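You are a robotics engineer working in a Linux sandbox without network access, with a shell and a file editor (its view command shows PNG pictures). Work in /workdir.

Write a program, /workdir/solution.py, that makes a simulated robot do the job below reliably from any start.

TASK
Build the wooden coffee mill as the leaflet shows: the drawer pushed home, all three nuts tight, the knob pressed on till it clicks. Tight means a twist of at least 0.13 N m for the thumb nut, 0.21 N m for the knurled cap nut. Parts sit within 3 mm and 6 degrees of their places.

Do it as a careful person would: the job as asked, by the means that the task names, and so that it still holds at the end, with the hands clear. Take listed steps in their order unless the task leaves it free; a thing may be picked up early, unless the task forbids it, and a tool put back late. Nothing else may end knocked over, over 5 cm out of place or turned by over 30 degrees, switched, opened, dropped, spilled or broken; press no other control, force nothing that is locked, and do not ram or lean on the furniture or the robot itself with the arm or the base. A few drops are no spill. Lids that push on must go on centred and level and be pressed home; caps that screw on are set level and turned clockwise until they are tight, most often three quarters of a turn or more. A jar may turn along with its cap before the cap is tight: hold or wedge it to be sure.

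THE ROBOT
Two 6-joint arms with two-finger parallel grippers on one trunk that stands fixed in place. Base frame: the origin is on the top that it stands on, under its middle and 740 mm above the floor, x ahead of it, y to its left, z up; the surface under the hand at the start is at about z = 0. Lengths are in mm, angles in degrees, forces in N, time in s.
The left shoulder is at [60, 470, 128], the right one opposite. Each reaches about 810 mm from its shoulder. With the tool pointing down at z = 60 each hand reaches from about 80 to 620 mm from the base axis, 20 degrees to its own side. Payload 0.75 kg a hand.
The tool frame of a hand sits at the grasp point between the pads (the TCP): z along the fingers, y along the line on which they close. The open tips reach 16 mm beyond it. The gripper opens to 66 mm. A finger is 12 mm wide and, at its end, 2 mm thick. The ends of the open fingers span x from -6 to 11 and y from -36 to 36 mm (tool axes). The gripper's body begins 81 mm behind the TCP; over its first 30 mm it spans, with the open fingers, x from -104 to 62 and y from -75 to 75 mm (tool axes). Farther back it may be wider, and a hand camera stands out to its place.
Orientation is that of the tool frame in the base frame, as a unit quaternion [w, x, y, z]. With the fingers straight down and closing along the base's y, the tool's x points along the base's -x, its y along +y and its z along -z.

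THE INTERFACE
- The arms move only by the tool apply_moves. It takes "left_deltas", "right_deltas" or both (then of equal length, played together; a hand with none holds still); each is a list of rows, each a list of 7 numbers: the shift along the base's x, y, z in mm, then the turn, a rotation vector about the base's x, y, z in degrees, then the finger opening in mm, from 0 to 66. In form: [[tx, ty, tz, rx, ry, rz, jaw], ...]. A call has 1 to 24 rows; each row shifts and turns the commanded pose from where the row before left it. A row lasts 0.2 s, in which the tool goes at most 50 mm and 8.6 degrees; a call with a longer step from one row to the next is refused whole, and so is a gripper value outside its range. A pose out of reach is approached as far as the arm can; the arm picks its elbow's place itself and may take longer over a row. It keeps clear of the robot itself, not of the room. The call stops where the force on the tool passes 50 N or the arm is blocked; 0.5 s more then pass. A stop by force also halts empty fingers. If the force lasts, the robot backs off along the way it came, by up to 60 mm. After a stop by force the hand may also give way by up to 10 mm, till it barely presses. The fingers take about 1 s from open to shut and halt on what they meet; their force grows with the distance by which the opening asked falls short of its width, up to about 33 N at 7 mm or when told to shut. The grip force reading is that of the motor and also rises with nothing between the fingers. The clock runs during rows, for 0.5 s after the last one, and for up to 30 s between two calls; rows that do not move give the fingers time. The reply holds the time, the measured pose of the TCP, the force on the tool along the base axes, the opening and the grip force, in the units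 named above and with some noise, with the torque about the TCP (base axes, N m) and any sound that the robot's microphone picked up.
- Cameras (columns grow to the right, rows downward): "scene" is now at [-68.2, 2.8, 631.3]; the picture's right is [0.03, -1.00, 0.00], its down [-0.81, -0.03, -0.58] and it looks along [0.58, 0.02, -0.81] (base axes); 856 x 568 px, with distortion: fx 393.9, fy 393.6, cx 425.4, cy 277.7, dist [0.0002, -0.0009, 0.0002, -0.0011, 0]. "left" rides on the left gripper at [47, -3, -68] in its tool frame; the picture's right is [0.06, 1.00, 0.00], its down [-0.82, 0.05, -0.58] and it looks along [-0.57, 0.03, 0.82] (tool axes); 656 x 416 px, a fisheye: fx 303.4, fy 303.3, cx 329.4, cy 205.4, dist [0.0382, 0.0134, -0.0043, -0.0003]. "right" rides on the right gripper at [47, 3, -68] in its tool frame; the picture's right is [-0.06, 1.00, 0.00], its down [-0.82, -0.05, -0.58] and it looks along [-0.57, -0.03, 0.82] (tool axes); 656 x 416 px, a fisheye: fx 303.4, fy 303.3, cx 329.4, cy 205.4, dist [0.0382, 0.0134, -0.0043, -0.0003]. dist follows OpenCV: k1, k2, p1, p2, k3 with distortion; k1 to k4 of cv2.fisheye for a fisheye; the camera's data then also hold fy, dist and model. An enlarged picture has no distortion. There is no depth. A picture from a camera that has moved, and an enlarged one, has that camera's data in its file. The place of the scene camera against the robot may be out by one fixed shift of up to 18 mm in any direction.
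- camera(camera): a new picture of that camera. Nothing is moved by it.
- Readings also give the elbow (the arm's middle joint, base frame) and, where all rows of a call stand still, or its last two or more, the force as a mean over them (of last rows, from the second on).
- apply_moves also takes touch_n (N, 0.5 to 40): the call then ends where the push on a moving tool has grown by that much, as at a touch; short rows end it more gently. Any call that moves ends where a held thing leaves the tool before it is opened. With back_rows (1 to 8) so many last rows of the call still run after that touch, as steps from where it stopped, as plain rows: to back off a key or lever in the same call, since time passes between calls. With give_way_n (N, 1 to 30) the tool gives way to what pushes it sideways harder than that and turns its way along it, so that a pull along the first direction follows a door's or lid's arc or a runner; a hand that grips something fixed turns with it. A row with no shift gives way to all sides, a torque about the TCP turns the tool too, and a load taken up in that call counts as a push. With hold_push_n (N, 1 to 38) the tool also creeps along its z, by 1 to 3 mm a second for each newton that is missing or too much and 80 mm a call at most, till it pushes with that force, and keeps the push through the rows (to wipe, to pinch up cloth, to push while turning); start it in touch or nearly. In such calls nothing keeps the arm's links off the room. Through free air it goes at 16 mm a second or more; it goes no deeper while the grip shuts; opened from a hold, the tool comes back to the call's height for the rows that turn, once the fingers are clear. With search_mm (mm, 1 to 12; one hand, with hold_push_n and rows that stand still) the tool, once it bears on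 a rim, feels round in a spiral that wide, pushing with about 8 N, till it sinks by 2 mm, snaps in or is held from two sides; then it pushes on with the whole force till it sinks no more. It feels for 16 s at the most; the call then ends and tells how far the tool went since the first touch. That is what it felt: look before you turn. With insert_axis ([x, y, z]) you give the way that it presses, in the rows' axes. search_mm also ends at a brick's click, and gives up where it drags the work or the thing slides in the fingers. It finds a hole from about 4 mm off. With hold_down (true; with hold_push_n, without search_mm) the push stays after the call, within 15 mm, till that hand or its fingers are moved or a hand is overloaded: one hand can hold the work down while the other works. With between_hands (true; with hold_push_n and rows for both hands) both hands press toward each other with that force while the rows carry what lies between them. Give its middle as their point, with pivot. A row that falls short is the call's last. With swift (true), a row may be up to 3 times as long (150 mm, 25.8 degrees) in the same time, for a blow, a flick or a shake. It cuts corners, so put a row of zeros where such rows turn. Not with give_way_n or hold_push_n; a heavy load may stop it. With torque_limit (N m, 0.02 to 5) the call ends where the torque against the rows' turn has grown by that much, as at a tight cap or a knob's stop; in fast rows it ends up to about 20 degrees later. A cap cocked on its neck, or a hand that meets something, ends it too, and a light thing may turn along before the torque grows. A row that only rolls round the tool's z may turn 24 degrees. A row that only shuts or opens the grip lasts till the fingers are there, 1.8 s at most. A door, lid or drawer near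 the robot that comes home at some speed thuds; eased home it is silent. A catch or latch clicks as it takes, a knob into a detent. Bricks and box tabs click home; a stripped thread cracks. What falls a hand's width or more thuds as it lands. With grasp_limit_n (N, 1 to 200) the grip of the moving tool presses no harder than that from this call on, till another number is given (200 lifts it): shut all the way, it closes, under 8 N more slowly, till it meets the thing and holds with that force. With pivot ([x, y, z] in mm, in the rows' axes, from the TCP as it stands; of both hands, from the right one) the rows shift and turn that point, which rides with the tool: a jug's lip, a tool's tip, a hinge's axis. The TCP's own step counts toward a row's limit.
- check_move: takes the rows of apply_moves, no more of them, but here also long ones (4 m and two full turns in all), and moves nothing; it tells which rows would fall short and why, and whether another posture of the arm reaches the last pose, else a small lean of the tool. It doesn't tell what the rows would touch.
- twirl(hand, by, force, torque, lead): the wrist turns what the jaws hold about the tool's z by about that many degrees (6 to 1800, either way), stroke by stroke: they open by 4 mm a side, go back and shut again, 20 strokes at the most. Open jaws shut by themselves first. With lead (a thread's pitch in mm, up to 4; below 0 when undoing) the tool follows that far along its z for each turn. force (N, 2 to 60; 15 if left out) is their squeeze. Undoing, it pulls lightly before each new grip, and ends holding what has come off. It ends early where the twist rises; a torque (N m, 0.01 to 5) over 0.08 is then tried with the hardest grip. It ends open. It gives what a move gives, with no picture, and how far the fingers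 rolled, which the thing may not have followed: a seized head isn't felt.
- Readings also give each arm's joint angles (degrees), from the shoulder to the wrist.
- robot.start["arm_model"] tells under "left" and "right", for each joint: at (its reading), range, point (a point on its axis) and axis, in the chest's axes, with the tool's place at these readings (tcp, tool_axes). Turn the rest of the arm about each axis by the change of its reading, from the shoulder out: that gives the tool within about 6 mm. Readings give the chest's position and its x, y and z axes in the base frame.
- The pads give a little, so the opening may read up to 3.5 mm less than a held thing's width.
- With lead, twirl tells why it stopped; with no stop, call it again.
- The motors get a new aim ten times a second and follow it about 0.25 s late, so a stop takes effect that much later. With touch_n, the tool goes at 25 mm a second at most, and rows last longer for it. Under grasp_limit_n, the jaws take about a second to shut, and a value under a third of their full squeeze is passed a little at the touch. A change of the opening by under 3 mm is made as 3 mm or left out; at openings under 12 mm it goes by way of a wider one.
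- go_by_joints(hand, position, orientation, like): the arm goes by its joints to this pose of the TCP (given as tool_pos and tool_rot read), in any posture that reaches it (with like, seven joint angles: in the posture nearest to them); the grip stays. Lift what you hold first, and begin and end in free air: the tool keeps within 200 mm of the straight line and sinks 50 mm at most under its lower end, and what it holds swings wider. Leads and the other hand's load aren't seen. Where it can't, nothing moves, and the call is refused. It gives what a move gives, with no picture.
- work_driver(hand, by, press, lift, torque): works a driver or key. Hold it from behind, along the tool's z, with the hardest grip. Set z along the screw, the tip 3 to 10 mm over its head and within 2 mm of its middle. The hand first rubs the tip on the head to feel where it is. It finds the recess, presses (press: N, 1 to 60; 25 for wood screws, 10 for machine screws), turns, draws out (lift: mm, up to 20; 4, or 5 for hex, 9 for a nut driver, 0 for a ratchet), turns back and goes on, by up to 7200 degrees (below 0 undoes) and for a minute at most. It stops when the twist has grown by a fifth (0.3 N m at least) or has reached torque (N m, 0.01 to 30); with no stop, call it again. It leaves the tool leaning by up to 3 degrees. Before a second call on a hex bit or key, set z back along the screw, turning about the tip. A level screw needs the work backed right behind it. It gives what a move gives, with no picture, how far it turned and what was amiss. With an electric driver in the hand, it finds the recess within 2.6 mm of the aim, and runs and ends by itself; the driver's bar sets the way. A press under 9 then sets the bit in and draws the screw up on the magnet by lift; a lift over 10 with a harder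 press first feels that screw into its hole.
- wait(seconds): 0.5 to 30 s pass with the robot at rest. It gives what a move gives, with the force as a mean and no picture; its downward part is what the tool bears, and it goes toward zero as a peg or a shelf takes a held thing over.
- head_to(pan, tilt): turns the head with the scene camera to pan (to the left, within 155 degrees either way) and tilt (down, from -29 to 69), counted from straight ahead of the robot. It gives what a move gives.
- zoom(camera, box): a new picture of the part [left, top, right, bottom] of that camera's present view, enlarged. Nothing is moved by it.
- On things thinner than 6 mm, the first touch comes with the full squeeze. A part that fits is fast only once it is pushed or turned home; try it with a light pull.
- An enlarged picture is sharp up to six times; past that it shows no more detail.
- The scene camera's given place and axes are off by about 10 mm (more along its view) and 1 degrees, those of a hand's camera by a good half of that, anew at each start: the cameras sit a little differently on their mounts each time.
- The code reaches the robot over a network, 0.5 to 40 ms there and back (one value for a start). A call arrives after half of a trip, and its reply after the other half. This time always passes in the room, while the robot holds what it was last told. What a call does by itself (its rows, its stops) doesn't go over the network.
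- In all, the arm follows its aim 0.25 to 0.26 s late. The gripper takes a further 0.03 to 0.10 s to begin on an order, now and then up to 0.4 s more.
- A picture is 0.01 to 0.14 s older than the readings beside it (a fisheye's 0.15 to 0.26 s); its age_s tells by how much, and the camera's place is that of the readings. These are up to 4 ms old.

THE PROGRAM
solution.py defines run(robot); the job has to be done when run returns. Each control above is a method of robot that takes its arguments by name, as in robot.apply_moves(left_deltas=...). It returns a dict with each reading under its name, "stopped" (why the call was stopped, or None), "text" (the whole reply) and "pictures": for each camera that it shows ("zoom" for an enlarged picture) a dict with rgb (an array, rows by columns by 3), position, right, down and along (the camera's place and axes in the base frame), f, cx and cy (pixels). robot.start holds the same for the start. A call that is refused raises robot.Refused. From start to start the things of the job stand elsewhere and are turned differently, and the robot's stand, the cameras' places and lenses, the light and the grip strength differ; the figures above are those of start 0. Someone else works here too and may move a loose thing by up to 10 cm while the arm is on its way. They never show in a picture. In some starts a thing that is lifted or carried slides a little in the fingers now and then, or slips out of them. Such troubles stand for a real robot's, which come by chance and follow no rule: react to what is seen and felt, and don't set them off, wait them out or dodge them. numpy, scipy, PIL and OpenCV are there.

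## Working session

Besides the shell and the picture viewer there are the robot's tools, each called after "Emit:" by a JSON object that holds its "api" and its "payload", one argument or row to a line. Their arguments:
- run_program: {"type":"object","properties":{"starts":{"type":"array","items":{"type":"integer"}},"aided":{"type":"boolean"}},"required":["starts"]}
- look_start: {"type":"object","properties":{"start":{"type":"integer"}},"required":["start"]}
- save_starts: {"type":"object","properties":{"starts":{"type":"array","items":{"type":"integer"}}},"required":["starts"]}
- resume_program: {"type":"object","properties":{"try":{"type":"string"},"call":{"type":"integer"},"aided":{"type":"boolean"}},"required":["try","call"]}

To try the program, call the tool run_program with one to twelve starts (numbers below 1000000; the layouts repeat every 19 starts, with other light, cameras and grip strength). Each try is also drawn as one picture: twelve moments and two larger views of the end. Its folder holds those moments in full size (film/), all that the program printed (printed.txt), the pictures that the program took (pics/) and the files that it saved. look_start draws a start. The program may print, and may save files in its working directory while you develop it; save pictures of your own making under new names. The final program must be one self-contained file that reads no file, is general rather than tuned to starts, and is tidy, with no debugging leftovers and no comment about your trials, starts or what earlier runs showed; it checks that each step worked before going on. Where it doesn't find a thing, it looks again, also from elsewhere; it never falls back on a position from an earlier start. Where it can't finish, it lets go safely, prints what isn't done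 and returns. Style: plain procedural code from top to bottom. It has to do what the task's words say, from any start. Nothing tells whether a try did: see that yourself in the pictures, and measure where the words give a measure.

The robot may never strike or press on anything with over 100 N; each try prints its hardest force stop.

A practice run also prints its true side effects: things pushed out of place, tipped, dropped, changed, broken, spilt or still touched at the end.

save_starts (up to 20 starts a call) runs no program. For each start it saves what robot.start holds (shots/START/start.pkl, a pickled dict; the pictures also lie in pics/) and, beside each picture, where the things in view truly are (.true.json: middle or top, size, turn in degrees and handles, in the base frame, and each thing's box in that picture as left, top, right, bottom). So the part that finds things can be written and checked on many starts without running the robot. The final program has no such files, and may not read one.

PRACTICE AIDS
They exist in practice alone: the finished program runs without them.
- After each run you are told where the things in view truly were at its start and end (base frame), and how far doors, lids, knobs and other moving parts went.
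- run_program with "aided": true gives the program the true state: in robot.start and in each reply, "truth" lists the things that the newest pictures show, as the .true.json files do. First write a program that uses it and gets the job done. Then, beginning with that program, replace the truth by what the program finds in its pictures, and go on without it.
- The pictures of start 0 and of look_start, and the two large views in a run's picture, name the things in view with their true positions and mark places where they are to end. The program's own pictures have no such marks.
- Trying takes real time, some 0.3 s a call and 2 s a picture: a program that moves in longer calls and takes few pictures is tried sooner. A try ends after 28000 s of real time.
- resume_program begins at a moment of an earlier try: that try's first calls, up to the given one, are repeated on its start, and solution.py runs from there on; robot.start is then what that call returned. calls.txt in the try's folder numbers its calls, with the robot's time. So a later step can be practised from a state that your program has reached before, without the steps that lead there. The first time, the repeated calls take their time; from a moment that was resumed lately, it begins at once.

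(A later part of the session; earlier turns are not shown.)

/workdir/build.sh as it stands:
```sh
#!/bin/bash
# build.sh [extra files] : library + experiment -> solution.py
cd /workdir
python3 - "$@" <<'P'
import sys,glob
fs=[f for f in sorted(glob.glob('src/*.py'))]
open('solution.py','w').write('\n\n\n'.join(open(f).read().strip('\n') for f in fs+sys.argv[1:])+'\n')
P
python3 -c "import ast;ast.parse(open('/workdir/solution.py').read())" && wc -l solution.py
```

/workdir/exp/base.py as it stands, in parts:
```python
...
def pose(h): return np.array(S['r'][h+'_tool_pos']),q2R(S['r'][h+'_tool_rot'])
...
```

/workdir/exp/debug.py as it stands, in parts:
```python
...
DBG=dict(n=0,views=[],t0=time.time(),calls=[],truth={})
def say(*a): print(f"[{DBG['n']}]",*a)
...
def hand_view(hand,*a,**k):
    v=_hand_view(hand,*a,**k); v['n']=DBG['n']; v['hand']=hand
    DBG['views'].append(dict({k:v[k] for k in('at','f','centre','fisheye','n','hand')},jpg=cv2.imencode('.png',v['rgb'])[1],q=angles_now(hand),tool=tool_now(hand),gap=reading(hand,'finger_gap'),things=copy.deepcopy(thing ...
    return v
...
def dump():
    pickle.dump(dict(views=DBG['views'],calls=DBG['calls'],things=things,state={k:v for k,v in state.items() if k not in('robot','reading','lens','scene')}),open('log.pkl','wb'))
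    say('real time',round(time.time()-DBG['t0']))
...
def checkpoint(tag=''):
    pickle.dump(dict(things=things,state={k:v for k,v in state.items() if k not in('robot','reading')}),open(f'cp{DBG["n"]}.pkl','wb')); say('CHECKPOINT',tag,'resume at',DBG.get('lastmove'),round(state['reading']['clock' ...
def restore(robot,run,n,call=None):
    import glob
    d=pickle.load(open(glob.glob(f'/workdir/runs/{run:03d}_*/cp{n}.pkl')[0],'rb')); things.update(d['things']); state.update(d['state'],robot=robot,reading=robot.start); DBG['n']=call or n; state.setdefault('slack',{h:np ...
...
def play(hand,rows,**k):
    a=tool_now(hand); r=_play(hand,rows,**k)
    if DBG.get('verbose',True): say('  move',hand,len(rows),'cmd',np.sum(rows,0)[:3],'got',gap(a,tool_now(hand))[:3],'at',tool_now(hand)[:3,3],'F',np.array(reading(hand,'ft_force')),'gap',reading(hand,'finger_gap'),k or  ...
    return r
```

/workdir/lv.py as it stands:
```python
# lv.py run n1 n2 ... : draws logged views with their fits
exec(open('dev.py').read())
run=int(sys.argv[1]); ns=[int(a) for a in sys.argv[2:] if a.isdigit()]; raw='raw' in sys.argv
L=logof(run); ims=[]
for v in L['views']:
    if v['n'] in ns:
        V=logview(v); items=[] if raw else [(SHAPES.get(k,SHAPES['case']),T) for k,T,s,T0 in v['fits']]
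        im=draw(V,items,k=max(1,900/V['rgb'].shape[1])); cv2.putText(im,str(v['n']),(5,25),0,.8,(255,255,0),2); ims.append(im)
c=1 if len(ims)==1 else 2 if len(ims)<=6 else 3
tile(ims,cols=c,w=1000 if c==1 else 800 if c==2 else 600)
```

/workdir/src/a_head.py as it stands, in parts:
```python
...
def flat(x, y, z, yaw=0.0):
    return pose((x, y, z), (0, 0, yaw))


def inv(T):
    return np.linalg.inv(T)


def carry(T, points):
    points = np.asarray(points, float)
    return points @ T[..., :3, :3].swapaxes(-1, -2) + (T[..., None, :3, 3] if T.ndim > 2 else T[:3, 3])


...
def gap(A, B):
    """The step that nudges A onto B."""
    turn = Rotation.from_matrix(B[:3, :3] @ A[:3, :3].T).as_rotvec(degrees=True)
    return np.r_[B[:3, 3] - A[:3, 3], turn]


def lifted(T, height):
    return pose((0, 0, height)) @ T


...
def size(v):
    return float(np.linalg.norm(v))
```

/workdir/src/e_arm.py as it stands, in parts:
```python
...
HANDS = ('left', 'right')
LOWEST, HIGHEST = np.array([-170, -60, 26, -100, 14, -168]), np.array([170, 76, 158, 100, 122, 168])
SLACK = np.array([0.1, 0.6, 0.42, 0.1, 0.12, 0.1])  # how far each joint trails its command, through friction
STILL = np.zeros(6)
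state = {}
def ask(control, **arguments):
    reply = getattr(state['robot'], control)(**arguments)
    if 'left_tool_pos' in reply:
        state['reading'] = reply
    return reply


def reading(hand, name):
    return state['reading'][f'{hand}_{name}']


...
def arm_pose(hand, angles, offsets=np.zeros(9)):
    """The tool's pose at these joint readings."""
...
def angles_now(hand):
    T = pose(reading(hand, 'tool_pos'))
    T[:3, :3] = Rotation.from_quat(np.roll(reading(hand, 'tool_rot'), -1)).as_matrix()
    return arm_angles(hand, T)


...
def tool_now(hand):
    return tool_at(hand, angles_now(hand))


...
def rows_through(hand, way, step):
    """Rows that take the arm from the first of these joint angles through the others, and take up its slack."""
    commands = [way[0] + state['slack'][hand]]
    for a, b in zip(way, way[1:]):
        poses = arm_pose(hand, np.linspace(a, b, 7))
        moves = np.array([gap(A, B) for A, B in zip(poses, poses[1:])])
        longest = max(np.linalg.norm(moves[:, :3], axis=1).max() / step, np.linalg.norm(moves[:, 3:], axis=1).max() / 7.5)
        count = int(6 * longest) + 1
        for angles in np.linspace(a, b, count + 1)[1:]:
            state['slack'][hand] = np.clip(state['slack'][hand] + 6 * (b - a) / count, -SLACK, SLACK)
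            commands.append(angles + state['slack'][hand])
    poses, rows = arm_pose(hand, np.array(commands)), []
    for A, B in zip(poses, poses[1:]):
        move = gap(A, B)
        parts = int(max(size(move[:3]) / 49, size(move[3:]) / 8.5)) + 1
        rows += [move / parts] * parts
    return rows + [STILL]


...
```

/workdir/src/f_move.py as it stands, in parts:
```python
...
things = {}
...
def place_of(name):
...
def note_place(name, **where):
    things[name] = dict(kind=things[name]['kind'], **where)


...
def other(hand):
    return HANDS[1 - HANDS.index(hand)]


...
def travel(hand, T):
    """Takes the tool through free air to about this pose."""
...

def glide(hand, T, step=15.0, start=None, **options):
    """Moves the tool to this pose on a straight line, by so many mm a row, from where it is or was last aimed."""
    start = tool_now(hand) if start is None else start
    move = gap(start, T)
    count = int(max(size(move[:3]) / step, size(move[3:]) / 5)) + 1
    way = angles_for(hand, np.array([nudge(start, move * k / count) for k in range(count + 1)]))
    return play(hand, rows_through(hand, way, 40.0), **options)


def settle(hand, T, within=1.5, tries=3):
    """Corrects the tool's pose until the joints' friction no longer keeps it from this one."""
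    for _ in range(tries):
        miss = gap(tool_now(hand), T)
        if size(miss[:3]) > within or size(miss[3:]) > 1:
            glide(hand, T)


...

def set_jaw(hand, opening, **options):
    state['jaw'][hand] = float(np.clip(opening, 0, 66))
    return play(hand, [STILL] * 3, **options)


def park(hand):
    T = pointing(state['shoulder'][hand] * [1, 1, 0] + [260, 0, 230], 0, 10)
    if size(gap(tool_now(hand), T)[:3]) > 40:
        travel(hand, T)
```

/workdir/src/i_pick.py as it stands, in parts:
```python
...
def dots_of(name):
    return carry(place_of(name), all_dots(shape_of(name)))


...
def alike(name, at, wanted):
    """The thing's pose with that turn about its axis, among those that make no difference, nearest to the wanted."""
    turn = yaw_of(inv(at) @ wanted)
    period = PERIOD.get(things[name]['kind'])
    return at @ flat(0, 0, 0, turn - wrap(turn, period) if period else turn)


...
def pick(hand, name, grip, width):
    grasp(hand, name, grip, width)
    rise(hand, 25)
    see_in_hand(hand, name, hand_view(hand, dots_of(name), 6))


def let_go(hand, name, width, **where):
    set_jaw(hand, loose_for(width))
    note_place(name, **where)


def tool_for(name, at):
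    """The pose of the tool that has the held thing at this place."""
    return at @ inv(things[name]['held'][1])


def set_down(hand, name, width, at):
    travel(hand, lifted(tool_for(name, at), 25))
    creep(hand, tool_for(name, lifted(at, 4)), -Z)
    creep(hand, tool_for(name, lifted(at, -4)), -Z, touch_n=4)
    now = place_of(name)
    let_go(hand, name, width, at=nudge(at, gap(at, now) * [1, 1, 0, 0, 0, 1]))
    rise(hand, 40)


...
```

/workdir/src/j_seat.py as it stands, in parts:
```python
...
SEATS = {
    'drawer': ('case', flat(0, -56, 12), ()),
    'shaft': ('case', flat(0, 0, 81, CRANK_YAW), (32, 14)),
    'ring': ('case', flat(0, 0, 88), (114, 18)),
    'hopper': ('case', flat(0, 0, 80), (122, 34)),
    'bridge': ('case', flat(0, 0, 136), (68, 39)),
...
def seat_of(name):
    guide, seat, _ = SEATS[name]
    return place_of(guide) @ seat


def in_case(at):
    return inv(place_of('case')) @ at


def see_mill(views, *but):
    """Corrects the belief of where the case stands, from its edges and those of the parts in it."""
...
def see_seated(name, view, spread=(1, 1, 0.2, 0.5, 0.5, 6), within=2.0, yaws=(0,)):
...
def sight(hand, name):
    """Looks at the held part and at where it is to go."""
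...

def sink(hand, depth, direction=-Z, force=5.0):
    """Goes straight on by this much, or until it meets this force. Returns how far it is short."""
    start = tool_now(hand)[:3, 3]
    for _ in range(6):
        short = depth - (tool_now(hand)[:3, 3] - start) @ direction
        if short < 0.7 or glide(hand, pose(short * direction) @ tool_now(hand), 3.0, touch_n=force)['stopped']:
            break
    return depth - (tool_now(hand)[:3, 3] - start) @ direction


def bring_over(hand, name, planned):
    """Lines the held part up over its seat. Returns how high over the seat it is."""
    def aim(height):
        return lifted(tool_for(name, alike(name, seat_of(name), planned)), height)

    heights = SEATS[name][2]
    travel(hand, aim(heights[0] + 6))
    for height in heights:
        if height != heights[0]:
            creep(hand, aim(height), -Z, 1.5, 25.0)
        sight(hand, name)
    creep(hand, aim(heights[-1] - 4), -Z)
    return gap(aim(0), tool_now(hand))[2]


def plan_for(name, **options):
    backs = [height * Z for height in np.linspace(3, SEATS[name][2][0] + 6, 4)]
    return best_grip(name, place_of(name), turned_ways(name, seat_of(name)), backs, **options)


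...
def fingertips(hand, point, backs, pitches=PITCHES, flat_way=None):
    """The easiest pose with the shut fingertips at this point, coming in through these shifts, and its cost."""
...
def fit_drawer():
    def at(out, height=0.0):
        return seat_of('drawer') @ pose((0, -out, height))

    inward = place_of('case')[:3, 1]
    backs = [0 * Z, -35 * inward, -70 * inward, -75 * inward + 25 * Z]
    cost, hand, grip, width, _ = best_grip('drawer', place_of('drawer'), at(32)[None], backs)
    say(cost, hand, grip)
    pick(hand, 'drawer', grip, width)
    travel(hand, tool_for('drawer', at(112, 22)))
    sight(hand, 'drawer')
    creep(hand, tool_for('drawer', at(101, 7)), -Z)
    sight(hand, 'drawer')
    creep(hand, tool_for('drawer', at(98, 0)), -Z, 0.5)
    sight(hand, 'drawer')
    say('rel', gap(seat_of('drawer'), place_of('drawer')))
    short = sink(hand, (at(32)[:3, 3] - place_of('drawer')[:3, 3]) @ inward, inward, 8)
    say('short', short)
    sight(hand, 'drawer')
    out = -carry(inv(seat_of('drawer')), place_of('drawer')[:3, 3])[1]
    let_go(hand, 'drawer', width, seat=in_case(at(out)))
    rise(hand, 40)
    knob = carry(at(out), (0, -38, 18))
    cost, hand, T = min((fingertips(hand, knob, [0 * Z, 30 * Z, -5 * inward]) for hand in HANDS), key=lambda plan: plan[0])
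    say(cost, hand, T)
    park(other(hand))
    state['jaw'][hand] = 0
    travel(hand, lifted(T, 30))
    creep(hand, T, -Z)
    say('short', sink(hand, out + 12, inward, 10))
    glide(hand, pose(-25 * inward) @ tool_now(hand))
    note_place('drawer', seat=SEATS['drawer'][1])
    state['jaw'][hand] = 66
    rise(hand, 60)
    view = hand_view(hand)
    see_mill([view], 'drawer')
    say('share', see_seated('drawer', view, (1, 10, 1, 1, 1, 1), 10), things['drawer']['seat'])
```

```bash
cd /workdir && python3 - <<'E'
p='src/e_arm.py'; s=open(p).read()
s=s.replace("[0.1, 0.6, 0.42, 0.1, 0.12, 0.1]","[0.12, 0.73, 0.46, 0.1, 0.12, 0.1]")
open(p,'w').write(s)
p='src/f_move.py'; s=open(p).read()
i=s.index('def settle'); j=s.index('def set_jaw')
s=s[:i]+'''def settle(hand, T, direction=Z, within=0.7, tries=5):
    """Corrects the tool's pose until it lies on the line through T that has this direction."""
    for _ in range(tries):
        miss = gap(tool_now(hand), T)
        along = miss[:3] @ direction
        if size(miss[:3] - along * direction) < within and abs(along) < 2.5 and size(miss[3:]) < 1:
            break
        glide(hand, pose(-np.clip(along, -1.5, 1.5) * direction) @ T, 5.0)


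def creep(hand, T, direction, within=1.0, longest=12.0, give=7.0):
    """Closes in on T along the direction in ever shorter steps, and keeps to the line meanwhile.

    The arm is a spring: where it is held up by so many mm, it eases off again. Returns how far it is short.
    """
    def short():
        return (T[:3, 3] - tool_now(hand)[:3, 3]) @ direction

    lag = 0.0
    for _ in range(40):
        before = short()
        if before < within:
            break
        step = min(longest, max(0.7 * before, min(before, 3.0), lag / 2))
        stopped = glide(hand, pose((step - before) * direction) @ T, max(step / 3, 1.5))['stopped']
        lag = max(0.0, lag + step - before + short())
        if stopped or lag > give and before - short() < 0.3 * step:
            glide(hand, pose((2 - lag) * direction) @ tool_now(hand))
            break
    return short()


def rise(hand, height, direction=Z):
    """Moves the tool straight away by at least this much."""
    goal = pose((height + 3) * direction) @ tool_now(hand)
    for _ in range(4):
        if (goal[:3, 3] - tool_now(hand)[:3, 3]) @ direction > 6:
            glide(hand, goal, 8.0)


'''+s[j:]
s=s.replace("""def glide(hand, T, step=15.0, start=None, **options):
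    \"\"\"Moves the tool to this pose on a straight line, by so many mm a row, from where it is or was last aimed.\"\"\"
    start = tool_now(hand) if start is None else start
""","""def glide(hand, T, step=15.0, **options):
    \"\"\"Moves the tool to this pose on a straight line, by so many mm a row.\"\"\"
    start = tool_now(hand)
""")
open(p,'w').write(s)
p='src/i_pick.py'; s=open(p).read()
s=s.replace("""    creep(hand, tool_for(name, lifted(at, 4)), -Z)
    creep(hand, tool_for(name, lifted(at, -4)), -Z, touch_n=4)
""","""    creep(hand, tool_for(name, lifted(at, -2)), -Z, give=4.0)
""")
open(p,'w').write(s)
p='src/j_seat.py'; s=open(p).read()
i=s.index('def sink'); j=s.index('def bring_over')
s=s[:i]+s[j:]
i=s.index("    travel(hand, tool_for('drawer', at(112, 22)))")
s=s[:i]+'''    travel(hand, tool_for('drawer', at(112, 22)))
    checkpoint('held')
    put_drawer(hand)


def put_drawer(hand):
    def at(out, height=0.0):
        return seat_of('drawer') @ pose((0, -out, height))

    inward = place_of('case')[:3, 1]
    for _ in range(3):
        sight(hand, 'drawer')
        glide(hand, tool_for('drawer', at(102, 6)), 5.0)
        sight(hand, 'drawer')
        settle(hand, tool_for('drawer', at(96, 4.5)), Z, 1.2)
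        creep(hand, tool_for('drawer', at(95.5, -1.5)), -Z, give=4.0)
        say('rel', gap(np.eye(4), inv(seat_of('drawer')) @ place_of('drawer')))
        short = creep(hand, tool_for('drawer', at(80, -1)), inward, 3.0, 6.0, 5.0)
        sight(hand, 'drawer')
        say('rel', gap(np.eye(4), inv(seat_of('drawer')) @ place_of('drawer')))
        if carry(inv(seat_of('drawer')), place_of('drawer')[:3, 3])[1] > -89:
            break
        glide(hand, tool_for('drawer', at(108, 3)), 5.0)
    short = creep(hand, tool_for('drawer', at(32, 0)), inward, 3.0)
    say('short', short)
    sight(hand, 'drawer')
    say('rel', gap(np.eye(4), inv(seat_of('drawer')) @ place_of('drawer')))
    out = -carry(inv(seat_of('drawer')), place_of('drawer')[:3, 3])[1]
    let_go(hand, 'drawer', 56, seat=in_case(at(out)))
    rise(hand, 40)
    checkpoint('in')
    knob = carry(at(out), (0, -38, 16))
    cost, hand, T = min((fingertips(hand, knob, [0 * Z, 30 * Z, -5 * inward]) for hand in HANDS), key=lambda plan: plan[0])
    say(cost, hand, T)
    park(other(hand))
    state['jaw'][hand] = 0
    travel(hand, lifted(T, 30))
    creep(hand, T, -Z)
    say('short', creep(hand, pose((out + 10) * inward) @ T, inward, longest=6.0))
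    glide(hand, pose(-25 * inward) @ tool_now(hand))
    note_place('drawer', seat=SEATS['drawer'][1])
    state['jaw'][hand] = 66
    rise(hand, 60)
    view = hand_view(hand)
    see_mill([view], 'drawer')
    say('share', see_seated('drawer', view, (1, 10, 1, 1, 1, 1), 10), things['drawer']['seat'])
'''
open(p,'w').write(s)
E
cat > exp/e12.py <<'E'
def run(robot):
  try:
    restore(robot,11,48,47)
    fit_drawer(); checkpoint('drawer')
  finally: dump()
E
./build.sh exp/debug.py exp/e12.py
```

```text
1357 solution.py
```

Emit:
{"api": "resume_program", "payload": {
  "try": "011_start2",
  "call": 47,
  "aided": true
}}

```text
start 2: the program ran to its end; ended at 166 s after 54 calls; force stops 0; side effects: none; picture: runs/014_start2/film.png
truly, at the start (base frame, mm): mill case middle [353.0, 4.0, 73.0], turned -104.0 degrees; burr shaft middle [165.0, 131.0, 50.0], turned -166.0 degrees; ring burr middle [410.0, 223.0, 4.0], turned 71.0 degrees; mill hopper middle [357.0, 414.0, 20.0], turned 90.0 degrees; bearing bridge middle [154.0, -39.0, 0.0], turned 97.0 degrees; nylon collar middle [210.0, 58.0, 1.0], turned -100.0 degrees; notched wheel middle [513.0, 77.0, -1.0], turned -146.0 degrees; mill crank middle [339.0, -300.0, 7.0], turned 158.0 degrees; mill drawer middle [103.0, -203.0, 15.0], turned -112.0 degrees; thumb nut middle [534.0, 230.0, 1.0], turned 40.0 degrees; thumb nut middle [348.0, 243.0, 1.0], turned -163.0 degrees; knurled cap nut middle [534.0, -91.0, 4.0], turned -149.0 degrees; crank knob middle [231.0, -362.0, 9.0], turned -105.0 degrees; shaft block middle [431.0, 149.0, 3.0], turned -88.0 degrees; leaflet middle [671.0, 9.0, 127.0], turned -89.0 degrees
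truly, at the end (base frame, mm): mill case middle [303.0, -24.0, 73.0], turned -61.0 degrees; burr shaft middle [165.0, 131.0, 50.0], turned -166.0 degrees; ring burr middle [410.0, 223.0, 4.0], turned 71.0 degrees; mill hopper middle [357.0, 414.0, 20.0], turned 90.0 degrees; bearing bridge middle [154.0, -39.0, 0.0], turned 97.0 degrees; nylon collar middle [210.0, 58.0, 1.0], turned -100.0 degrees; notched wheel middle [513.0, 77.0, -1.0], turned -146.0 degrees; mill crank middle [339.0, -300.0, 7.0], turned 158.0 degrees; mill drawer middle [282.0, -36.0, 27.0], turned -61.0 degrees; thumb nut middle [534.0, 230.0, 1.0], turned 40.0 degrees; thumb nut middle [348.0, 243.0, 1.0], turned -163.0 degrees; knurled cap nut middle [534.0, -91.0, 4.0], turned -149.0 degrees; crank knob middle [231.0, -362.0, 9.0], turned -105.0 degrees; shaft block middle [431.0, 149.0, 3.0], turned -88.0 degrees
.15] got [ 1.5  -1.21 42.4 ] at [236.13 -62.04  82.72] F [-0.2  1.1 -6.7] gap 63.8 
[84] CHECKPOINT in resume at 84 137.8
[84] 1.1900302206029438 right [[  0.84   0.5    0.22 184.66]
 [  0.48  -0.87   0.13 -88.82]
 [  0.26   0.    -0.97  44.62]
 [  0.     0.     0.     1.  ]]
[86]   move right 30 cmd [-51.17 -34.46 -25.36] got [-52.02 -27.26  -6.33] at [184.11 -89.3   76.39] F [0.8 1.8 4.5] gap 0.0 
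[87]   move right 5 cmd [ -0.42   0.7  -11.95] got [  0.93  -0.05 -14.88] at [185.05 -89.35  61.5 ] F [0.9 2.1 4.6] gap 0.0 
[88]   move right 5 cmd [ -0.86   0.49 -11.87] got [-0.35  1.54 -9.83] at [184.7  -87.81  51.67] F [-0.1  0.9  4. ] gap 0.0 
[89]   move right 5 cmd [ 1.39 -1.58 -4.96] got [-0.48 -3.28 -4.87] at [184.22 -91.09  46.8 ] F [0.1 1.4 4. ] gap 0.0 
[90]   move right 4 cmd [1.02 8.04 2.04] got [ 0.79  5.4  -1.45] at [185.01 -85.7   45.35] F [-1.7 -6.5  1.6] gap 0.0 
[91]   move right 5 cmd [ 6.61 -0.27 -0.9 ] got [ 4.36 -0.99 -1.21] at [189.37 -86.68  44.14] F [-2.5 -8.2  1. ] gap 0.0 
[92]   move right 5 cmd [5.54 3.25 0.61] got [6.49 5.   0.47] at [195.86 -81.69  44.61] F [-1.7 -5.7  2. ] gap 0.0 
[93]   move right 5 cmd [ 5.14  2.12 -0.18] got [ 5.93  1.49 -0.52] at [201.79 -80.2   44.09] F [-3.4 -9.2  1. ] gap 0.0 
[94]   move right 5 cmd [4.86 3.53 0.52] got [2.95 2.31 0.21] at [204.74 -77.89  44.3 ] F [-2.  -9.8  0.9] gap 0.0 
[95]   move right 5 cmd [5.18 2.99 0.31] got [6.06 3.61 1.26] at [210.8  -74.28  45.56] F [-3.4 -9.8  0.8] gap 0.0 
[96]   move right 5 cmd [ 5.23  2.84 -0.92] got [ 3.25  1.92 -0.97] at [214.05 -72.35  44.59] F [-4.2 -9.6 -0.3] gap 0.0 
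[97]   move right 5 cmd [5.31 2.75 0.07] got [-0.75  4.2  -2.91] at [213.3  -68.15  41.68] F [ -6.9 -12.2   0.4] gap 0.0 
[98]   move right 2 cmd [-7.94 -5.13  6.71] got [ 0.37 -3.41  1.78] at [213.67 -71.57  43.46] F [ 2.2 11.4 -3.2] gap 0.0 
[98] short 9.363992767506438
[99]   move right 3 cmd [-21.71 -12.01  -0.11] got [-20.16 -13.81   1.23] at [193.51 -85.38  44.69] F [ 2.7 11.8 -3.4] gap 0.0 
[100]   move right 9 cmd [ 2.19  2.88 68.11] got [-0.09  3.04 63.74] at [193.42 -82.34 108.43] F [ 0.9  4.  -5.3] gap 66.0 
[101] fit mix share 0.34 moved [-0.26  0.47  0.2   0.2  -0.41  0.1 ] 0.1s
[101] fit drawer share 0.40 moved [-0.21  0.13 -0.27 -0.02  0.13  0.  ] 0.0s
[101] share 0.4007313202307235 [[  1.    -0.     0.    -0.22]
 [  0.     1.     0.   -56.12]
 [ -0.    -0.     1.    11.73]
 [  0.     0.     0.     1.  ]]
[101] CHECKPOINT drawer resume at 100 165.8
[101] real time 78
```

```bash
cd /workdir && cut -c1-170 runs/014_start2/printed.txt | sed -n 5,52p; python3 lv.py 14 101 raw
```

```text
[48]   move left 20 cmd [ 43.58 483.24  77.17] got [ 51.56 478.93  93.36] at [320.   468.6  245.92] F [ 7.4 -0.9  3. ] gap 62.3 
[49]   move right 15 cmd [-259.87  301.3  -149.47] got [-257.84  280.07 -147.85] at [  59.13 -189.24   81.17] F [-0.8  0.   4.5] gap 66.0 
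[50] fit drawer share 0.46 moved [-1.81  1.21  0.94  0.23  0.82  0.14] 0.2s
[51]   move right 4 cmd [ 13.3   -1.26 -32.43] got [ 10.36  -1.46 -28.87] at [  69.49 -190.7    52.3 ] F [-1.4  2.2  3.9] gap 66.0 
[52] fit drawer share 0.39 moved [ 0.23 -0.16  0.34  0.08 -0.04  0.11] 0.2s
[53]   move right 5 cmd [  5.99  -0.98 -10.45] got [  4.58  -0.97 -10.04] at [  74.07 -191.67   42.26] F [-0.9  0.6  3.6] gap 66.0 
[54]   move right 5 cmd [ 5.53 -1.59 -8.21] got [ 6.42 -1.14 -7.3 ] at [  80.49 -192.81   34.96] F [-0.9  0.8  4.4] gap 66.0 
[55]   move right 4 cmd [ 0.52 -0.87 -3.36] got [ 0.49 -0.13 -3.92] at [  80.98 -192.94   31.03] F [-0.9  0.8  4.2] gap 66.0 
[56]   move right 2 cmd [ 0.74 -0.99 -0.62] got [ 1.41 -0.47 -1.3 ] at [  82.4  -193.41   29.73] F [-1.  -0.1  4.2] gap 66.0 
[57]   move right 3 cmd [0. 0. 0.] got [ 0.76 -0.39 -0.29] at [  83.16 -193.8    29.44] F [0.  1.2 3.4] gap 55.0 
[58]   move right 5 cmd [-1.41  6.71 38.37] got [-0.5   2.08 30.71] at [  82.66 -191.72   60.15] F [ 0.5  0.1 -8.1] gap 55.0 
[59] fit drawer share 0.44 moved [ 0.34  0.72 -0.    0.06  0.29 -0.55] 0.2s
[60]   move right 11 cmd [ 76.4   83.85 -10.07] got [79.23 87.41 -4.26] at [ 161.89 -104.31   55.89] F [0.1 1.9 4.8] gap 55.0 
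[60] CHECKPOINT held resume at 60 112.9
[62] fit drawer share 0.34 moved [-0.11  0.04 -0.1   0.08  0.24 -0.44] 0.2s
[62] fit mix share 0.45 moved [ 1.36  0.44 -0.1  -0.31  0.16  0.29] 0.2s
[63]   move right 5 cmd [11.82 15.08 -4.69] got [12.06 12.04 -6.56] at [173.95 -92.26  49.33] F [-1.2 -8.6  2.5] gap 55.0 
[65] fit drawer share 0.37 moved [ 0.04  0.03  0.17 -0.09 -0.43  0.46] 0.2s
[65] fit mix share 0.39 moved [-0.44 -0.16  0.17 -0.06  0.12 -0.02] 0.2s
[66]   move right 3 cmd [ 5.18 -0.03 -2.24] got [ 6.16 -0.89 -3.5 ] at [180.11 -93.15  45.84] F [-1.5 -8.7  0.8] gap 55.0 
[67]   move right 2 cmd [-1.95  1.04  0.12] got [-0.2   1.81  1.07] at [179.91 -91.35  46.9 ] F [ 0.7 -9.  -0.3] gap 55.0 
[68]   move right 5 cmd [ 0.5  -6.07 -9.36] got [-0.24 -2.84 -5.26] at [179.66 -94.19  41.64] F [-0.3  2.   3.8] gap 55.0 
[69]   move right 3 cmd [0.31 8.43 2.68] got [ 0.92  3.52 -0.56] at [180.59 -90.67  41.08] F [-1.4 -8.8  2.7] gap 55.0 
[70]   move right 3 cmd [-3.03 -6.51 -5.22] got [-0.02 -0.09 -0.85] at [180.57 -90.76  40.23] F [0.2 4.4 5.5] gap 55.0 
[70] rel [ -0.33 -94.19  -1.24   0.07   0.     0.48]
[71]   move right 5 cmd [7.8  7.02 3.98] got [ 0.35  2.15 -0.01] at [180.92 -88.61  40.21] F [ -6.1 -15.8   9.1] gap 55.0 
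[72]   move right 5 cmd [6.12 1.93 0.32] got [ 8.08  3.2  -0.13] at [188.99 -85.41  40.09] F [-2.3 -8.2  2.3] gap 55.0 
[73]   move right 4 cmd [ 3.36 -0.38  0.05] got [ 2.29 -0.01  0.25] at [191.28 -85.42  40.34] F [-2.1 -7.6  2.2] gap 55.0 
[75] fit drawer share 0.38 moved [ 0.1   0.14 -0.28  0.49 -0.64 -0.18] 0.2s
[75] fit mix share 0.51 moved [-0.44  0.25 -0.21  0.04  0.15  0.1 ] 0.2s
[75] rel [  0.64 -81.96  -1.75   0.95  -0.06   0.26]
[76]   move right 5 cmd [10.57  5.92  0.78] got [11.73  7.75  0.8 ] at [203.01 -77.67  41.13] F [ -1.8 -10.2   3.7] gap 55.0 
[77]   move right 5 cmd [10.5   5.98  0.17] got [10.18  4.23  0.38] at [213.19 -73.44  41.52] F [-1.6 -8.5  1.6] gap 55.0 
[78]   move right 5 cmd [10.13  6.34 -0.24] got [10.5   7.19  0.1 ] at [223.69 -66.25  41.62] F [-2.9 -4.6  3.5] gap 55.0 
[79]   move right 5 cmd [ 8.42  3.08 -0.35] got [ 6.57  3.46 -0.15] at [230.26 -62.79  41.47] F [-1.9 -9.4  3.6] gap 55.0 
[80]   move right 4 cmd [3.16 2.29 0.03] got [3.42 1.84 0.19] at [233.68 -60.95  41.66] F [ -3.8 -10.1   4.6] gap 55.0 
[80] short 1.4884149487784335
[82] fit drawer share 0.40 moved [ 0.3   0.01 -0.1   0.1  -0.14  0.12] 0.2s
[82] fit mix share 0.51 moved [-0.11 -0.64  0.24 -0.04  0.02  0.05] 0.2s
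[82] rel [ -0.54 -33.09  -0.32  -0.02   0.12   0.18]
[83]   move right 3 cmd [0. 0. 0.] got [ 0.94  0.12 -1.34] at [234.62 -60.83  40.32] F [-1.1 -6.2  2.4] gap 63.8 
[84]   move right 7 cmd [ 1.96 -0.17 55.15] got [ 1.5  -1.21 42.4 ] at [236.13 -62.04  82.72] F [-0.2  1.1 -6.7] gap 63.8 
[84] CHECKPOINT in resume at 84 137.8
[84] 1.1900302206029438 right [[  0.84   0.5    0.22 184.66]
 [  0.48  -0.87   0.13 -88.82]
 [  0.26   0.    -0.97  44.62]
 [  0.     0.     0.     1.  ]]
[86]   move right 30 cmd [-51.17 -34.46 -25.36] got [-52.02 -27.26  -6.33] at [184.11 -89.3   76.39] F [0.8 1.8 4.5] gap 0.0 
```

View /workdir/m.png

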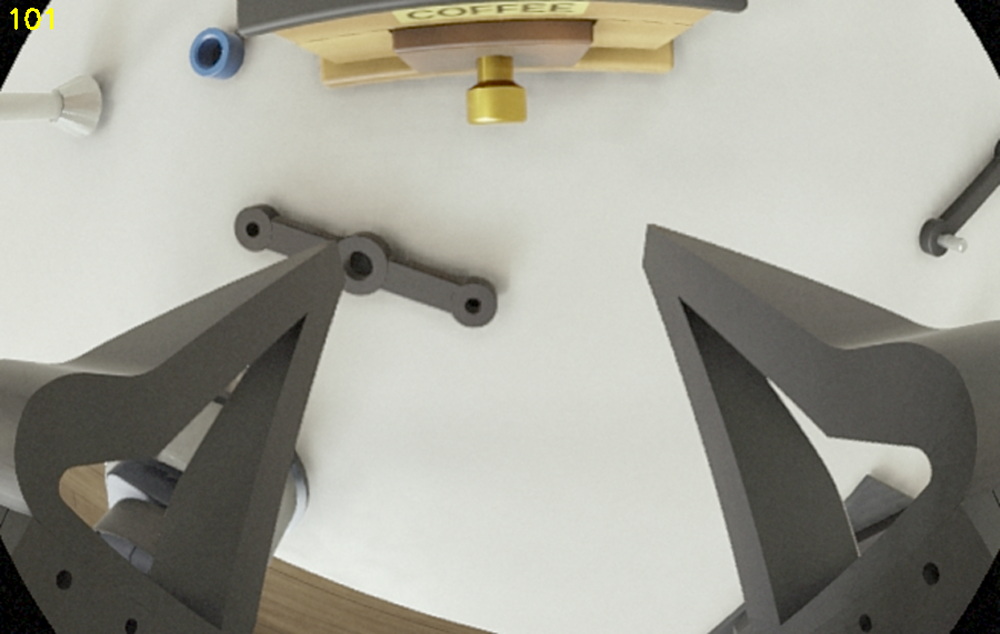

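```bash
cd /workdir && sed -i 's/+ 6 \* (b - a) \/ count/+ 3 * (b - a) \/ count/; s/0.73, 0.46/0.73, 0.43/' src/e_arm.py && cat > exp/e13.py <<'E'
def run(robot):
  try:
    restore(robot,12,217,215)
    note_place('drawer',at=flat(216,-97,0,-58)@pose((0,-32,0)))
    name='thumb nut 1'
    cost,hand,grip,width,goal=plan_for(name,upright=True); say(cost,hand)
    pick(hand,name,grip,width); say('in hand',things[name]['held'][1])
    bring_over(hand,name,goal)
    aim=lambda h: lifted(tool_for(name,alike(name,seat_of(name),goal)),h)
    settle(hand,aim(13))
    say('short',creep(hand,aim(2),-Z,longest=4,give=5))
    sight(hand,name); say('rel',gap(seat_of(name),alike(name,place_of(name),seat_of(name))))
    checkpoint('on stud')
    say(angles_now(hand))
    for k in range(3):
        r=ask('twirl',hand=hand,by=720,lead=1,force=15,torque=0.2); print(r['text']); say(tool_now(hand)[:3,3],angles_now(hand))
        state['jaw'][hand]=reading(hand,'finger_gap')
        if k==0: note_place(name,seat=SEATS[name][1]@pose((0,0,6)))
        v=hand_view(hand,dots_of(name),15); see_mill([hand_view(hand),v]); say(see_seated(name,v,(1,1,4,2,2,20),5,(0,10,20)),gap(SEATS[name][1],things[name]['seat']))
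    checkpoint('twirled')
  finally: dump()
E
./build.sh exp/debug.py exp/e13.py
```

```text
1373 solution.py
```

Emit:
{"api": "resume_program", "payload": {
  "try": "012_start2",
  "call": 215,
  "aided": true
}}

```text
start 2: the program ran to its end; ended at 412 s after 35 calls; force stops 0; side effects: none; picture: runs/015_start2/film.png
truly, at the start (base frame, mm): mill case middle [353.0, 4.0, 73.0], turned -104.0 degrees; burr shaft middle [165.0, 131.0, 50.0], turned -166.0 degrees; ring burr middle [410.0, 223.0, 4.0], turned 71.0 degrees; mill hopper middle [357.0, 414.0, 20.0], turned 90.0 degrees; bearing bridge middle [154.0, -39.0, 0.0], turned 97.0 degrees; nylon collar middle [210.0, 58.0, 1.0], turned -100.0 degrees; notched wheel middle [513.0, 77.0, -1.0], turned -146.0 degrees; mill crank middle [339.0, -300.0, 7.0], turned 158.0 degrees; mill drawer middle [103.0, -203.0, 15.0], turned -112.0 degrees; thumb nut middle [534.0, 230.0, 1.0], turned 40.0 degrees; thumb nut middle [348.0, 243.0, 1.0], turned -163.0 degrees; knurled cap nut middle [534.0, -91.0, 4.0], turned -149.0 degrees; crank knob middle [231.0, -362.0, 9.0], turned -105.0 degrees; shaft block middle [431.0, 149.0, 3.0], turned -88.0 degrees; leaflet middle [671.0, 9.0, 127.0], turned -89.0 degrees
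truly, at the end (base frame, mm): mill case middle [318.0, -14.0, 73.0], turned -60.0 degrees; burr shaft middle [318.0, -15.0, 131.0], turned 179.0 degrees; ring burr middle [318.0, -15.0, 92.0], turned 119.0 degrees; mill hopper middle [318.0, -15.0, 100.0], turned -34.0 degrees; bearing bridge middle [318.0, -15.0, 136.0], turned 119.0 degrees; nylon collar middle [210.0, 58.0, 1.0], turned -100.0 degrees; notched wheel middle [513.0, 77.0, -1.0], turned -146.0 degrees; mill crank middle [339.0, -300.0, 7.0], turned 158.0 degrees; mill drawer middle [216.0, -97.0, 15.0], turned -58.0 degrees; thumb nut middle [294.0, 29.0, 153.0], turned 166.0 degrees; thumb nut middle [348.0, 243.0, 1.0], turned -163.0 degrees; knurled cap nut middle [534.0, -91.0, 4.0], turned -149.0 degrees; crank knob middle [231.0, -362.0, 9.0], turned -105.0 degrees; shaft block middle [431.0, 149.0, 3.0], turned -88.0 degrees; leaflet middle [671.0, 9.0, 127.0], turned -89.0 degrees
left_tool_rot: [-0.02, 0.876, -0.483, -0.001]
left_ft_force: [2.2, -2.3, -0.5]
left_mean force: [0.68, -1.51, -0.25]
left_ft_torque: [0.12, -0.05, 0.02]
left_finger_gap: 0.0
left_grip_force: 16.2
left_joint angles: [62.8, 31.3, 0.0, 52.2, -1.8, 97.7, -175.2]
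left_elbow: [154.9, 285.7, 353.1]
right_tool_pos: [316.9, -472.1, 234.6]
right_tool_rot: [0.093, -0.034, 0.994, -0.044]
right_ft_force: [3.3, 0.3, 2.8]
right_mean force: [3.37, -0.15, 2.48]
right_ft_torque: [0.11, 0.29, 0.0]
right_finger_gap: 34.5
right_grip_force: 0.1
right_joint angles: [3.8, -26.4, 0.0, 115.0, -5.5, 80.9, 0.2]
right_elbow: [-20.0, -475.1, 423.1]
chest position: [0.1, 0.2, 128.0]
chest axes: [[1.0, 0.0, 0.0], [0.0, 1.0, 0.0], [0.0, 0.0, 1.0]]
head pan, tilt: [0.9, 65.3]
fingers rolled: 0.0
strokes: 0
stopped: the jaws are shut, and hold nothing
[245] [290.43  28.17 195.05] [-62.82  42.65  40.79   1.85  97.93 175.15]
[247] fit mix share 0.56 moved [ 0.42 -0.48  0.33 -0.14 -0.09  0.22] 0.2s
[247] fit thumb nut share 0.48 moved [ 0.1  -0.12  0.04  0.3   0.2  -0.14] 0.2s
[247] 0.48386414190003296 [ 0.18 -0.17  6.9   0.11  0.55 -1.43]
[248] STOPPED twirl the jaws are shut, and hold nothing
[248] TEXT fingers rolled: 0.0 | strokes: 0 | stopped: the jaws are shut, and hold nothing
clock: 411.6
left_tool_pos: [294.4, 27.9, 187.7]
left_tool_rot: [-0.02, 0.876, -0.483, -0.001]
left_ft_force: [1.2, -2.1, 0.5]
left_mean force: [0.86, -1.69, -0.23]
left_ft_torque: [0.12, -0.08, 0.01]
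left_finger_gap: 0.0
left_grip_force: 15.9
left_joint angles: [62.8, 31.3, 0.0, 52.2, -1.8, 97.7, -175.2]
left_elbow: [154.9, 285.7, 353.1]
right_tool_pos: [316.9, -472.1, 234.6]
right_tool_rot: [0.093, -0.034, 0.994, -0.044]
right_ft_force: [3.0, -0.1, 2.4]
right_mean force: [3.37, -0.47, 2.6]
right_ft_torque: [0.1, 0.25, -0.02]
right_finger_gap: 34.5
right_grip_force: 0.0
right_joint angles: [3.8, -26.4, 0.0, 115.0, -5.5, 80.9, 0.2]
right_elbow: [-20.0, -475.1, 423.1]
chest position: [0.1, 0.2, 128.0]
chest axes: [[1.0, 0.0, 0.0], [0.0, 1.0, 0.0], [0.0, 0.0, 1.0]]
head pan, tilt: [0.9, 65.3]
fingers rolled: 0.0
strokes: 0
stopped: the jaws are shut, and hold nothing
[248] [290.43  28.17 195.05] [-62.82  42.65  40.79   1.85  97.93 175.15]
[250] fit mix share 0.56 moved [ 0.12  0.06  0.07  0.01 -0.02  0.19] 0.2s
[250] fit thumb nut share 0.48 moved [ 0.02 -0.04  0.04 -0.11 -0.12 29.99] 0.2s
[250] 0.4813679646576623 [ 0.23 -0.17  6.93  0.3   0.64 28.56]
[250] CHECKPOINT twirled resume at 248 411.6
[250] real time 305
```

```bash
cd /workdir && grep -v '^right_\|^chest\|^head' runs/015_start2/printed.txt | cut -c1-220 | sed -n 1,70p; python3 lv.py 15 231 239 243 244 raw
```

```text
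[215] 0.5307214156633434 left
[216]   move right 17 cmd [  -0.53 -465.91   12.92] got [  -3.86 -452.73   17.09] at [ 313.94 -466.52  238.81] F [8.  1.  4.7] gap 34.5 
[217]   move left 14 cmd [ 216.43 -242.3  -172.32] got [ 208.9  -237.98 -175.99] at [528.76 232.78  69.15] F [-13.9   5.6  -0.3] gap 36.1 
[218] fit thumb nut share 0.44 moved [ 0.67 -0.92  3.04  0.19 -0.21 -0.64] 0.3s
[219]   move left 3 cmd [  2.    -1.2  -30.49] got [  7.24  -2.61 -26.12] at [536.   230.17  43.03] F [ 2.2 -0.7  4.4] gap 36.1 
[220] fit thumb nut share 0.50 moved [ 0.12 -0.27 -0.59  0.13 -0.08 -0.18] 0.3s
[221]   move left 5 cmd [ -1.63  -1.41 -11.97] got [ -0.15  -3.   -12.41] at [535.85 227.17  30.62] F [ 3.1 -1.2  4.3] gap 36.1 
[222]   move left 5 cmd [-0.44  2.35 -4.97] got [-2.11  1.21 -8.81] at [533.74 228.38  21.82] F [ 6.1 -3.7  1.8] gap 36.1 
[223]   move left 3 cmd [ 1.1   0.05 -2.81] got [ 0.3   1.21 -0.73] at [534.04 229.59  21.09] F [-7.7  3.6  3.1] gap 36.1 
[224]   move left 3 cmd [0. 0. 0.] got [ 0.6  -0.3   0.01] at [534.64 229.29  21.09] F [ 1.5 -0.2  2.6] gap 20.2 
[225]   move left 5 cmd [ 4.76 -2.48 45.11] got [ 1.48 -1.51 25.71] at [536.12 227.78  46.8 ] F [ 2.  -1.6 -7.4] gap 20.2 
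[226] fit thumb nut share 0.49 moved [ 0.48  0.18  0.34 -0.08 -0.06 -0.58] 0.2s
[226] in hand [[ 0.24  0.97  0.   -0.61]
 [ 0.97 -0.24  0.    0.14]
 [ 0.   -0.   -1.   18.85]
 [ 0.    0.    0.    1.  ]]
[227]   move left 18 cmd [-244.47 -197.87  156.1 ] got [-239.6  -202.13  160.02] at [296.52  25.65 206.83] F [ 4.7 -9.1  0.3] gap 20.2 
[229] fit thumb nut share 0.47 moved [-0.01  0.06  0.17  0.02 -0.13 -0.01] 0.2s
[229] fit mix share 0.49 moved [-0.83  1.03 -1.83  0.53  0.02  0.01] 0.3s
[230]   move left 5 cmd [ -4.39   3.53 -17.64] got [ -4.88   5.37 -15.92] at [291.65  31.01 190.91] F [ 10.2 -18.2   5. ] gap 20.2 
[231]   move left 5 cmd [  2.7   -1.67 -14.65] got [-0.58 -0.16 -7.77] at [291.06  30.85 183.14] F [  4.9 -10.3   3.3] gap 20.2 
[233] fit thumb nut share 0.49 moved [-0.02 -0.01 -0.01 -0.04  0.08 -0.13] 0.2s
[233] fit mix share 0.42 moved [ 0.06 -0.21 -0.8  -0.21 -0.05 -0.03] 0.3s
[234]   move left 5 cmd [ 1.18 -1.03 -3.45] got [ 2.02 -1.54 -2.55] at [293.08  29.32 180.59] F [ 5.  -8.5  2.4] gap 20.2 
[235]   move left 4 cmd [-2.15  0.01  1.14] got [-0.89  0.68 -3.62] at [292.19  30.   176.97] F [  9.  -15.8   4. ] gap 20.2 
[236]   move left 4 cmd [ 0.04 -0.15 -1.63] got [ 0.8  -1.   -0.92] at [292.98  29.   176.05] F [  6.3 -12.    1.5] gap 20.2 
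[237]   move left 4 cmd [-0.33  0.91 -3.51] got [-1.09  0.56 -4.89] at [291.89  29.56 171.16] F [  9.7 -19.    3.8] gap 20.2 
[238]   move left 4 cmd [  1.52   0.11 -11.72] got [0.1  0.1  0.01] at [292.    29.66 171.17] F [  4.6 -10.8   9.8] gap 20.2 
[239]   move left 2 cmd [ 1.   -1.93  7.75] got [ 0.1  -0.39  0.7 ] at [292.09  29.27 171.87] F [-4.3  8.4 -4.2] gap 20.2 
[239] short 6.366786741238201
[241] fit thumb nut share 0.50 moved [-0.   -0.03 -0.02 -0.13 -0.05 -0.37] 0.2s
[241] fit mix share 0.44 moved [-0.21 -0.67  0.79 -0.11 -0.02  0.19] 0.3s
[241] rel [-0.08  0.01  7.56 -0.11 -0.14 -0.  ]
[241] CHECKPOINT on stud resume at 239 347.3
[241] [-62.6   41.66  46.89   1.87  92.35  -1.87]
[242] STOPPED twirl the force on the tool changed by as much as was asked; the commanded pose is now the measured one
[242] TEXT stopped: the force on the tool changed by as much as was asked; the commanded pose is now the measured one | fingers rolled: 225.0 | strokes: 4
clock: 403.4
left_tool_pos: [294.1, 28.8, 187.4]
left_tool_rot: [-0.02, 0.876, -0.483, -0.003]
left_ft_force: [-3.3, 7.1, -4.7]
left_ft_torque: [-0.12, 0.0, 0.01]
left_finger_gap: 66.0
left_grip_force: 0.0
left_joint angles: [62.7, 31.3, 0.0, 52.2, -1.7, 98.0, -175.2]
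left_elbow: [154.9, 285.7, 353.1]
stopped: the force on the tool changed by as much as was asked; the commanded pose is now the measured one
fingers rolled: 225.0
strokes: 4
[242] [290.14  29.06 194.75] [-62.75  42.56  41.     1.73  98.   175.21]
[244] fit mix share 0.56 moved [-0.22  0.62  0.42 -0.22 -0.23 -0.25] 0.2s
[244] fit thumb nut share 0.45 moved [-0.17 -0.12  0.86  0.25 -0.02 -1.29] 0.2s
[244] 0.44505054693003143 [ 0.03 -0.2   6.86  0.14  0.2  -1.29]
[245] STOPPED twirl the jaws are shut, and hold nothing
[245] TEXT fingers rolled: 0.0 | strokes: 0 | stopped: the jaws are shut, and hold nothing
clock: 409.0
left_tool_pos: [294.4, 27.9, 187.7]
left_tool_rot: [-0.02, 0.876, -0.483, -0.001]
left_ft_force: [2.2, -2.3, -0.5]
left_mean force: [0.68, -1.51, -0.25]
left_ft_torque: [0.12, -0.05, 0.02]
left_finger_gap: 0.0
left_grip_force: 16.2
left_joint angles: [62.8, 31.3, 0.0, 52.2, -1.8, 97.7, -175.2]
left_elbow: [154.9, 285.7, 353.1]
fingers rolled: 0.0
strokes: 0
stopped: the jaws are shut, and hold nothing
[245] [290.43  28.17 195.05] [-62.82  42.65  40.79   1.85  97.93 175.15]
[247] fit mix share 0.56 moved [ 0.42 -0.48  0.33 -0.14 -0.09  0.22] 0.2s
```

View /workdir/m.png

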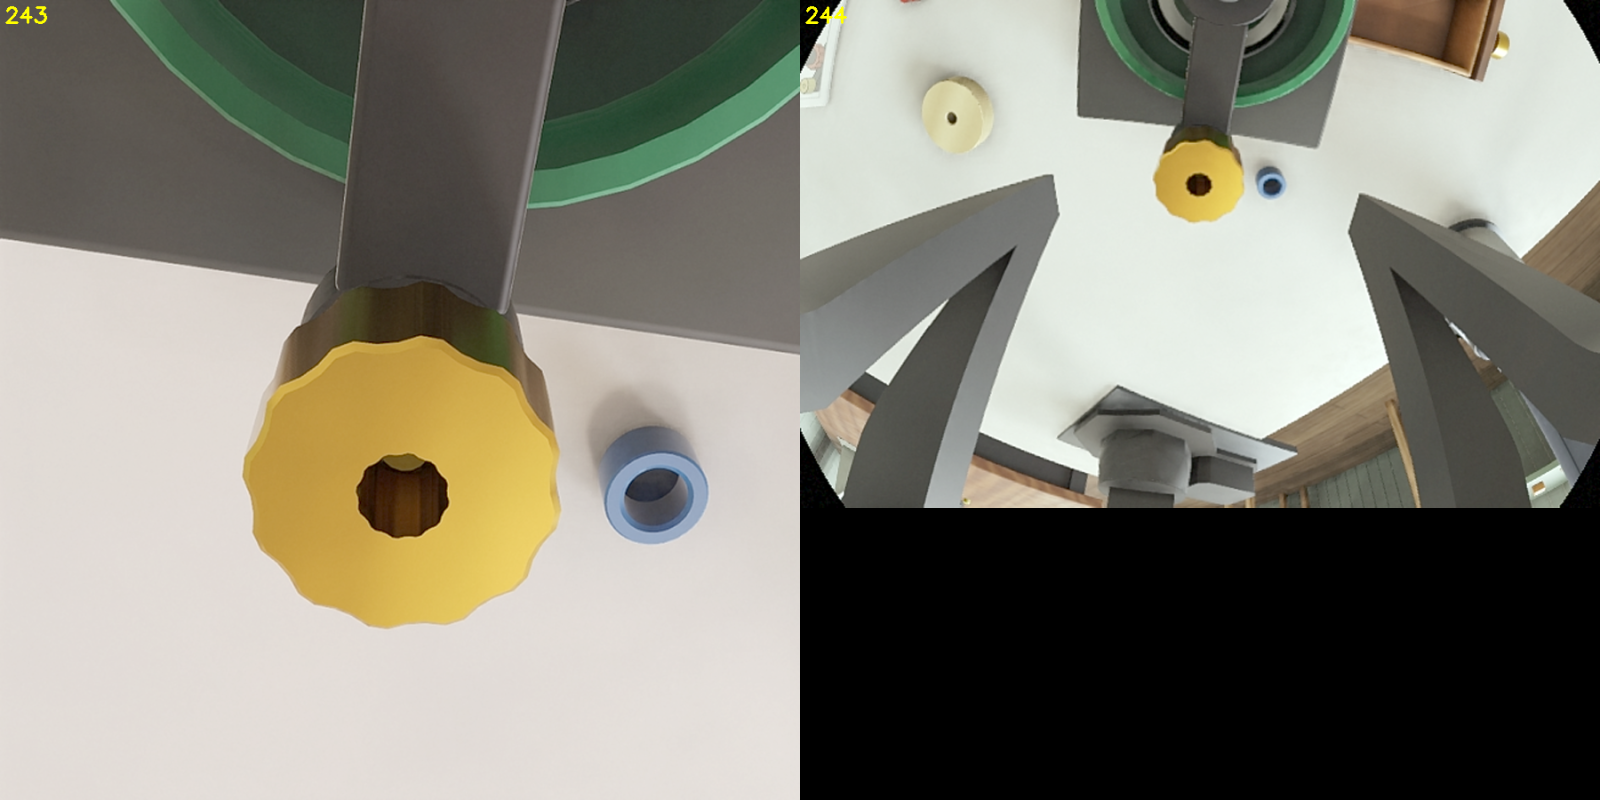

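```bash
cd /workdir && cat > exp/e14.py <<'E'
def roll(hand, angle, step=23.0, **options):
    axis = arm_pose(hand, angles_now(hand) + state['slack'][hand])[:3, 2]
    count = int(abs(angle) / step) + 1
    r=play(hand, [np.r_[0, 0, 0, axis * angle / count]] * count, **options)
    say('roll',round(angle),'q',angles_now(hand),'at',tool_now(hand)[:3,3],'F',reading(hand,'ft_force'),'T',reading(hand,'ft_torque'),reading(hand,'finger_gap'),reading(hand,'grip_force'))
    return r
def run(robot):
  try:
    restore(robot,15,241,239); DBG['verbose']=False
    name='thumb nut 1'; hand='left'; held=things[name]['held'][1]
    for k in range(4): roll(hand,41)
    h=7.1
    for k in range(10):
        set_jaw(hand,31); note_place(name,seat=SEATS[name][1]@pose((0,0,h)))
        roll(hand,-163-angles_now(hand)[5])
        v=hand_view(hand,dots_of(name),25); say(see_seated(name,v,(2,2,3,1,1,20),4,(0,10,20)),gap(SEATS[name][1],things[name]['seat']))
        T=alike(name,place_of(name),tool_now(hand)@held)@inv(held); say('off',gap(T,tool_now(hand)))
        settle(hand,T,Z,1.0,2); say('off',gap(T,tool_now(hand)))
        set_jaw(hand,0,grasp_limit_n=15); checkpoint()
        for j in range(2):
            r=roll(hand,163,torque_limit=0.12)
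            if r['stopped']: print(r['text']); return
        h=max(0,h-0.9)
  finally: checkpoint(); dump()
E
./build.sh exp/debug.py exp/e14.py
```

```text
1376 solution.py
```

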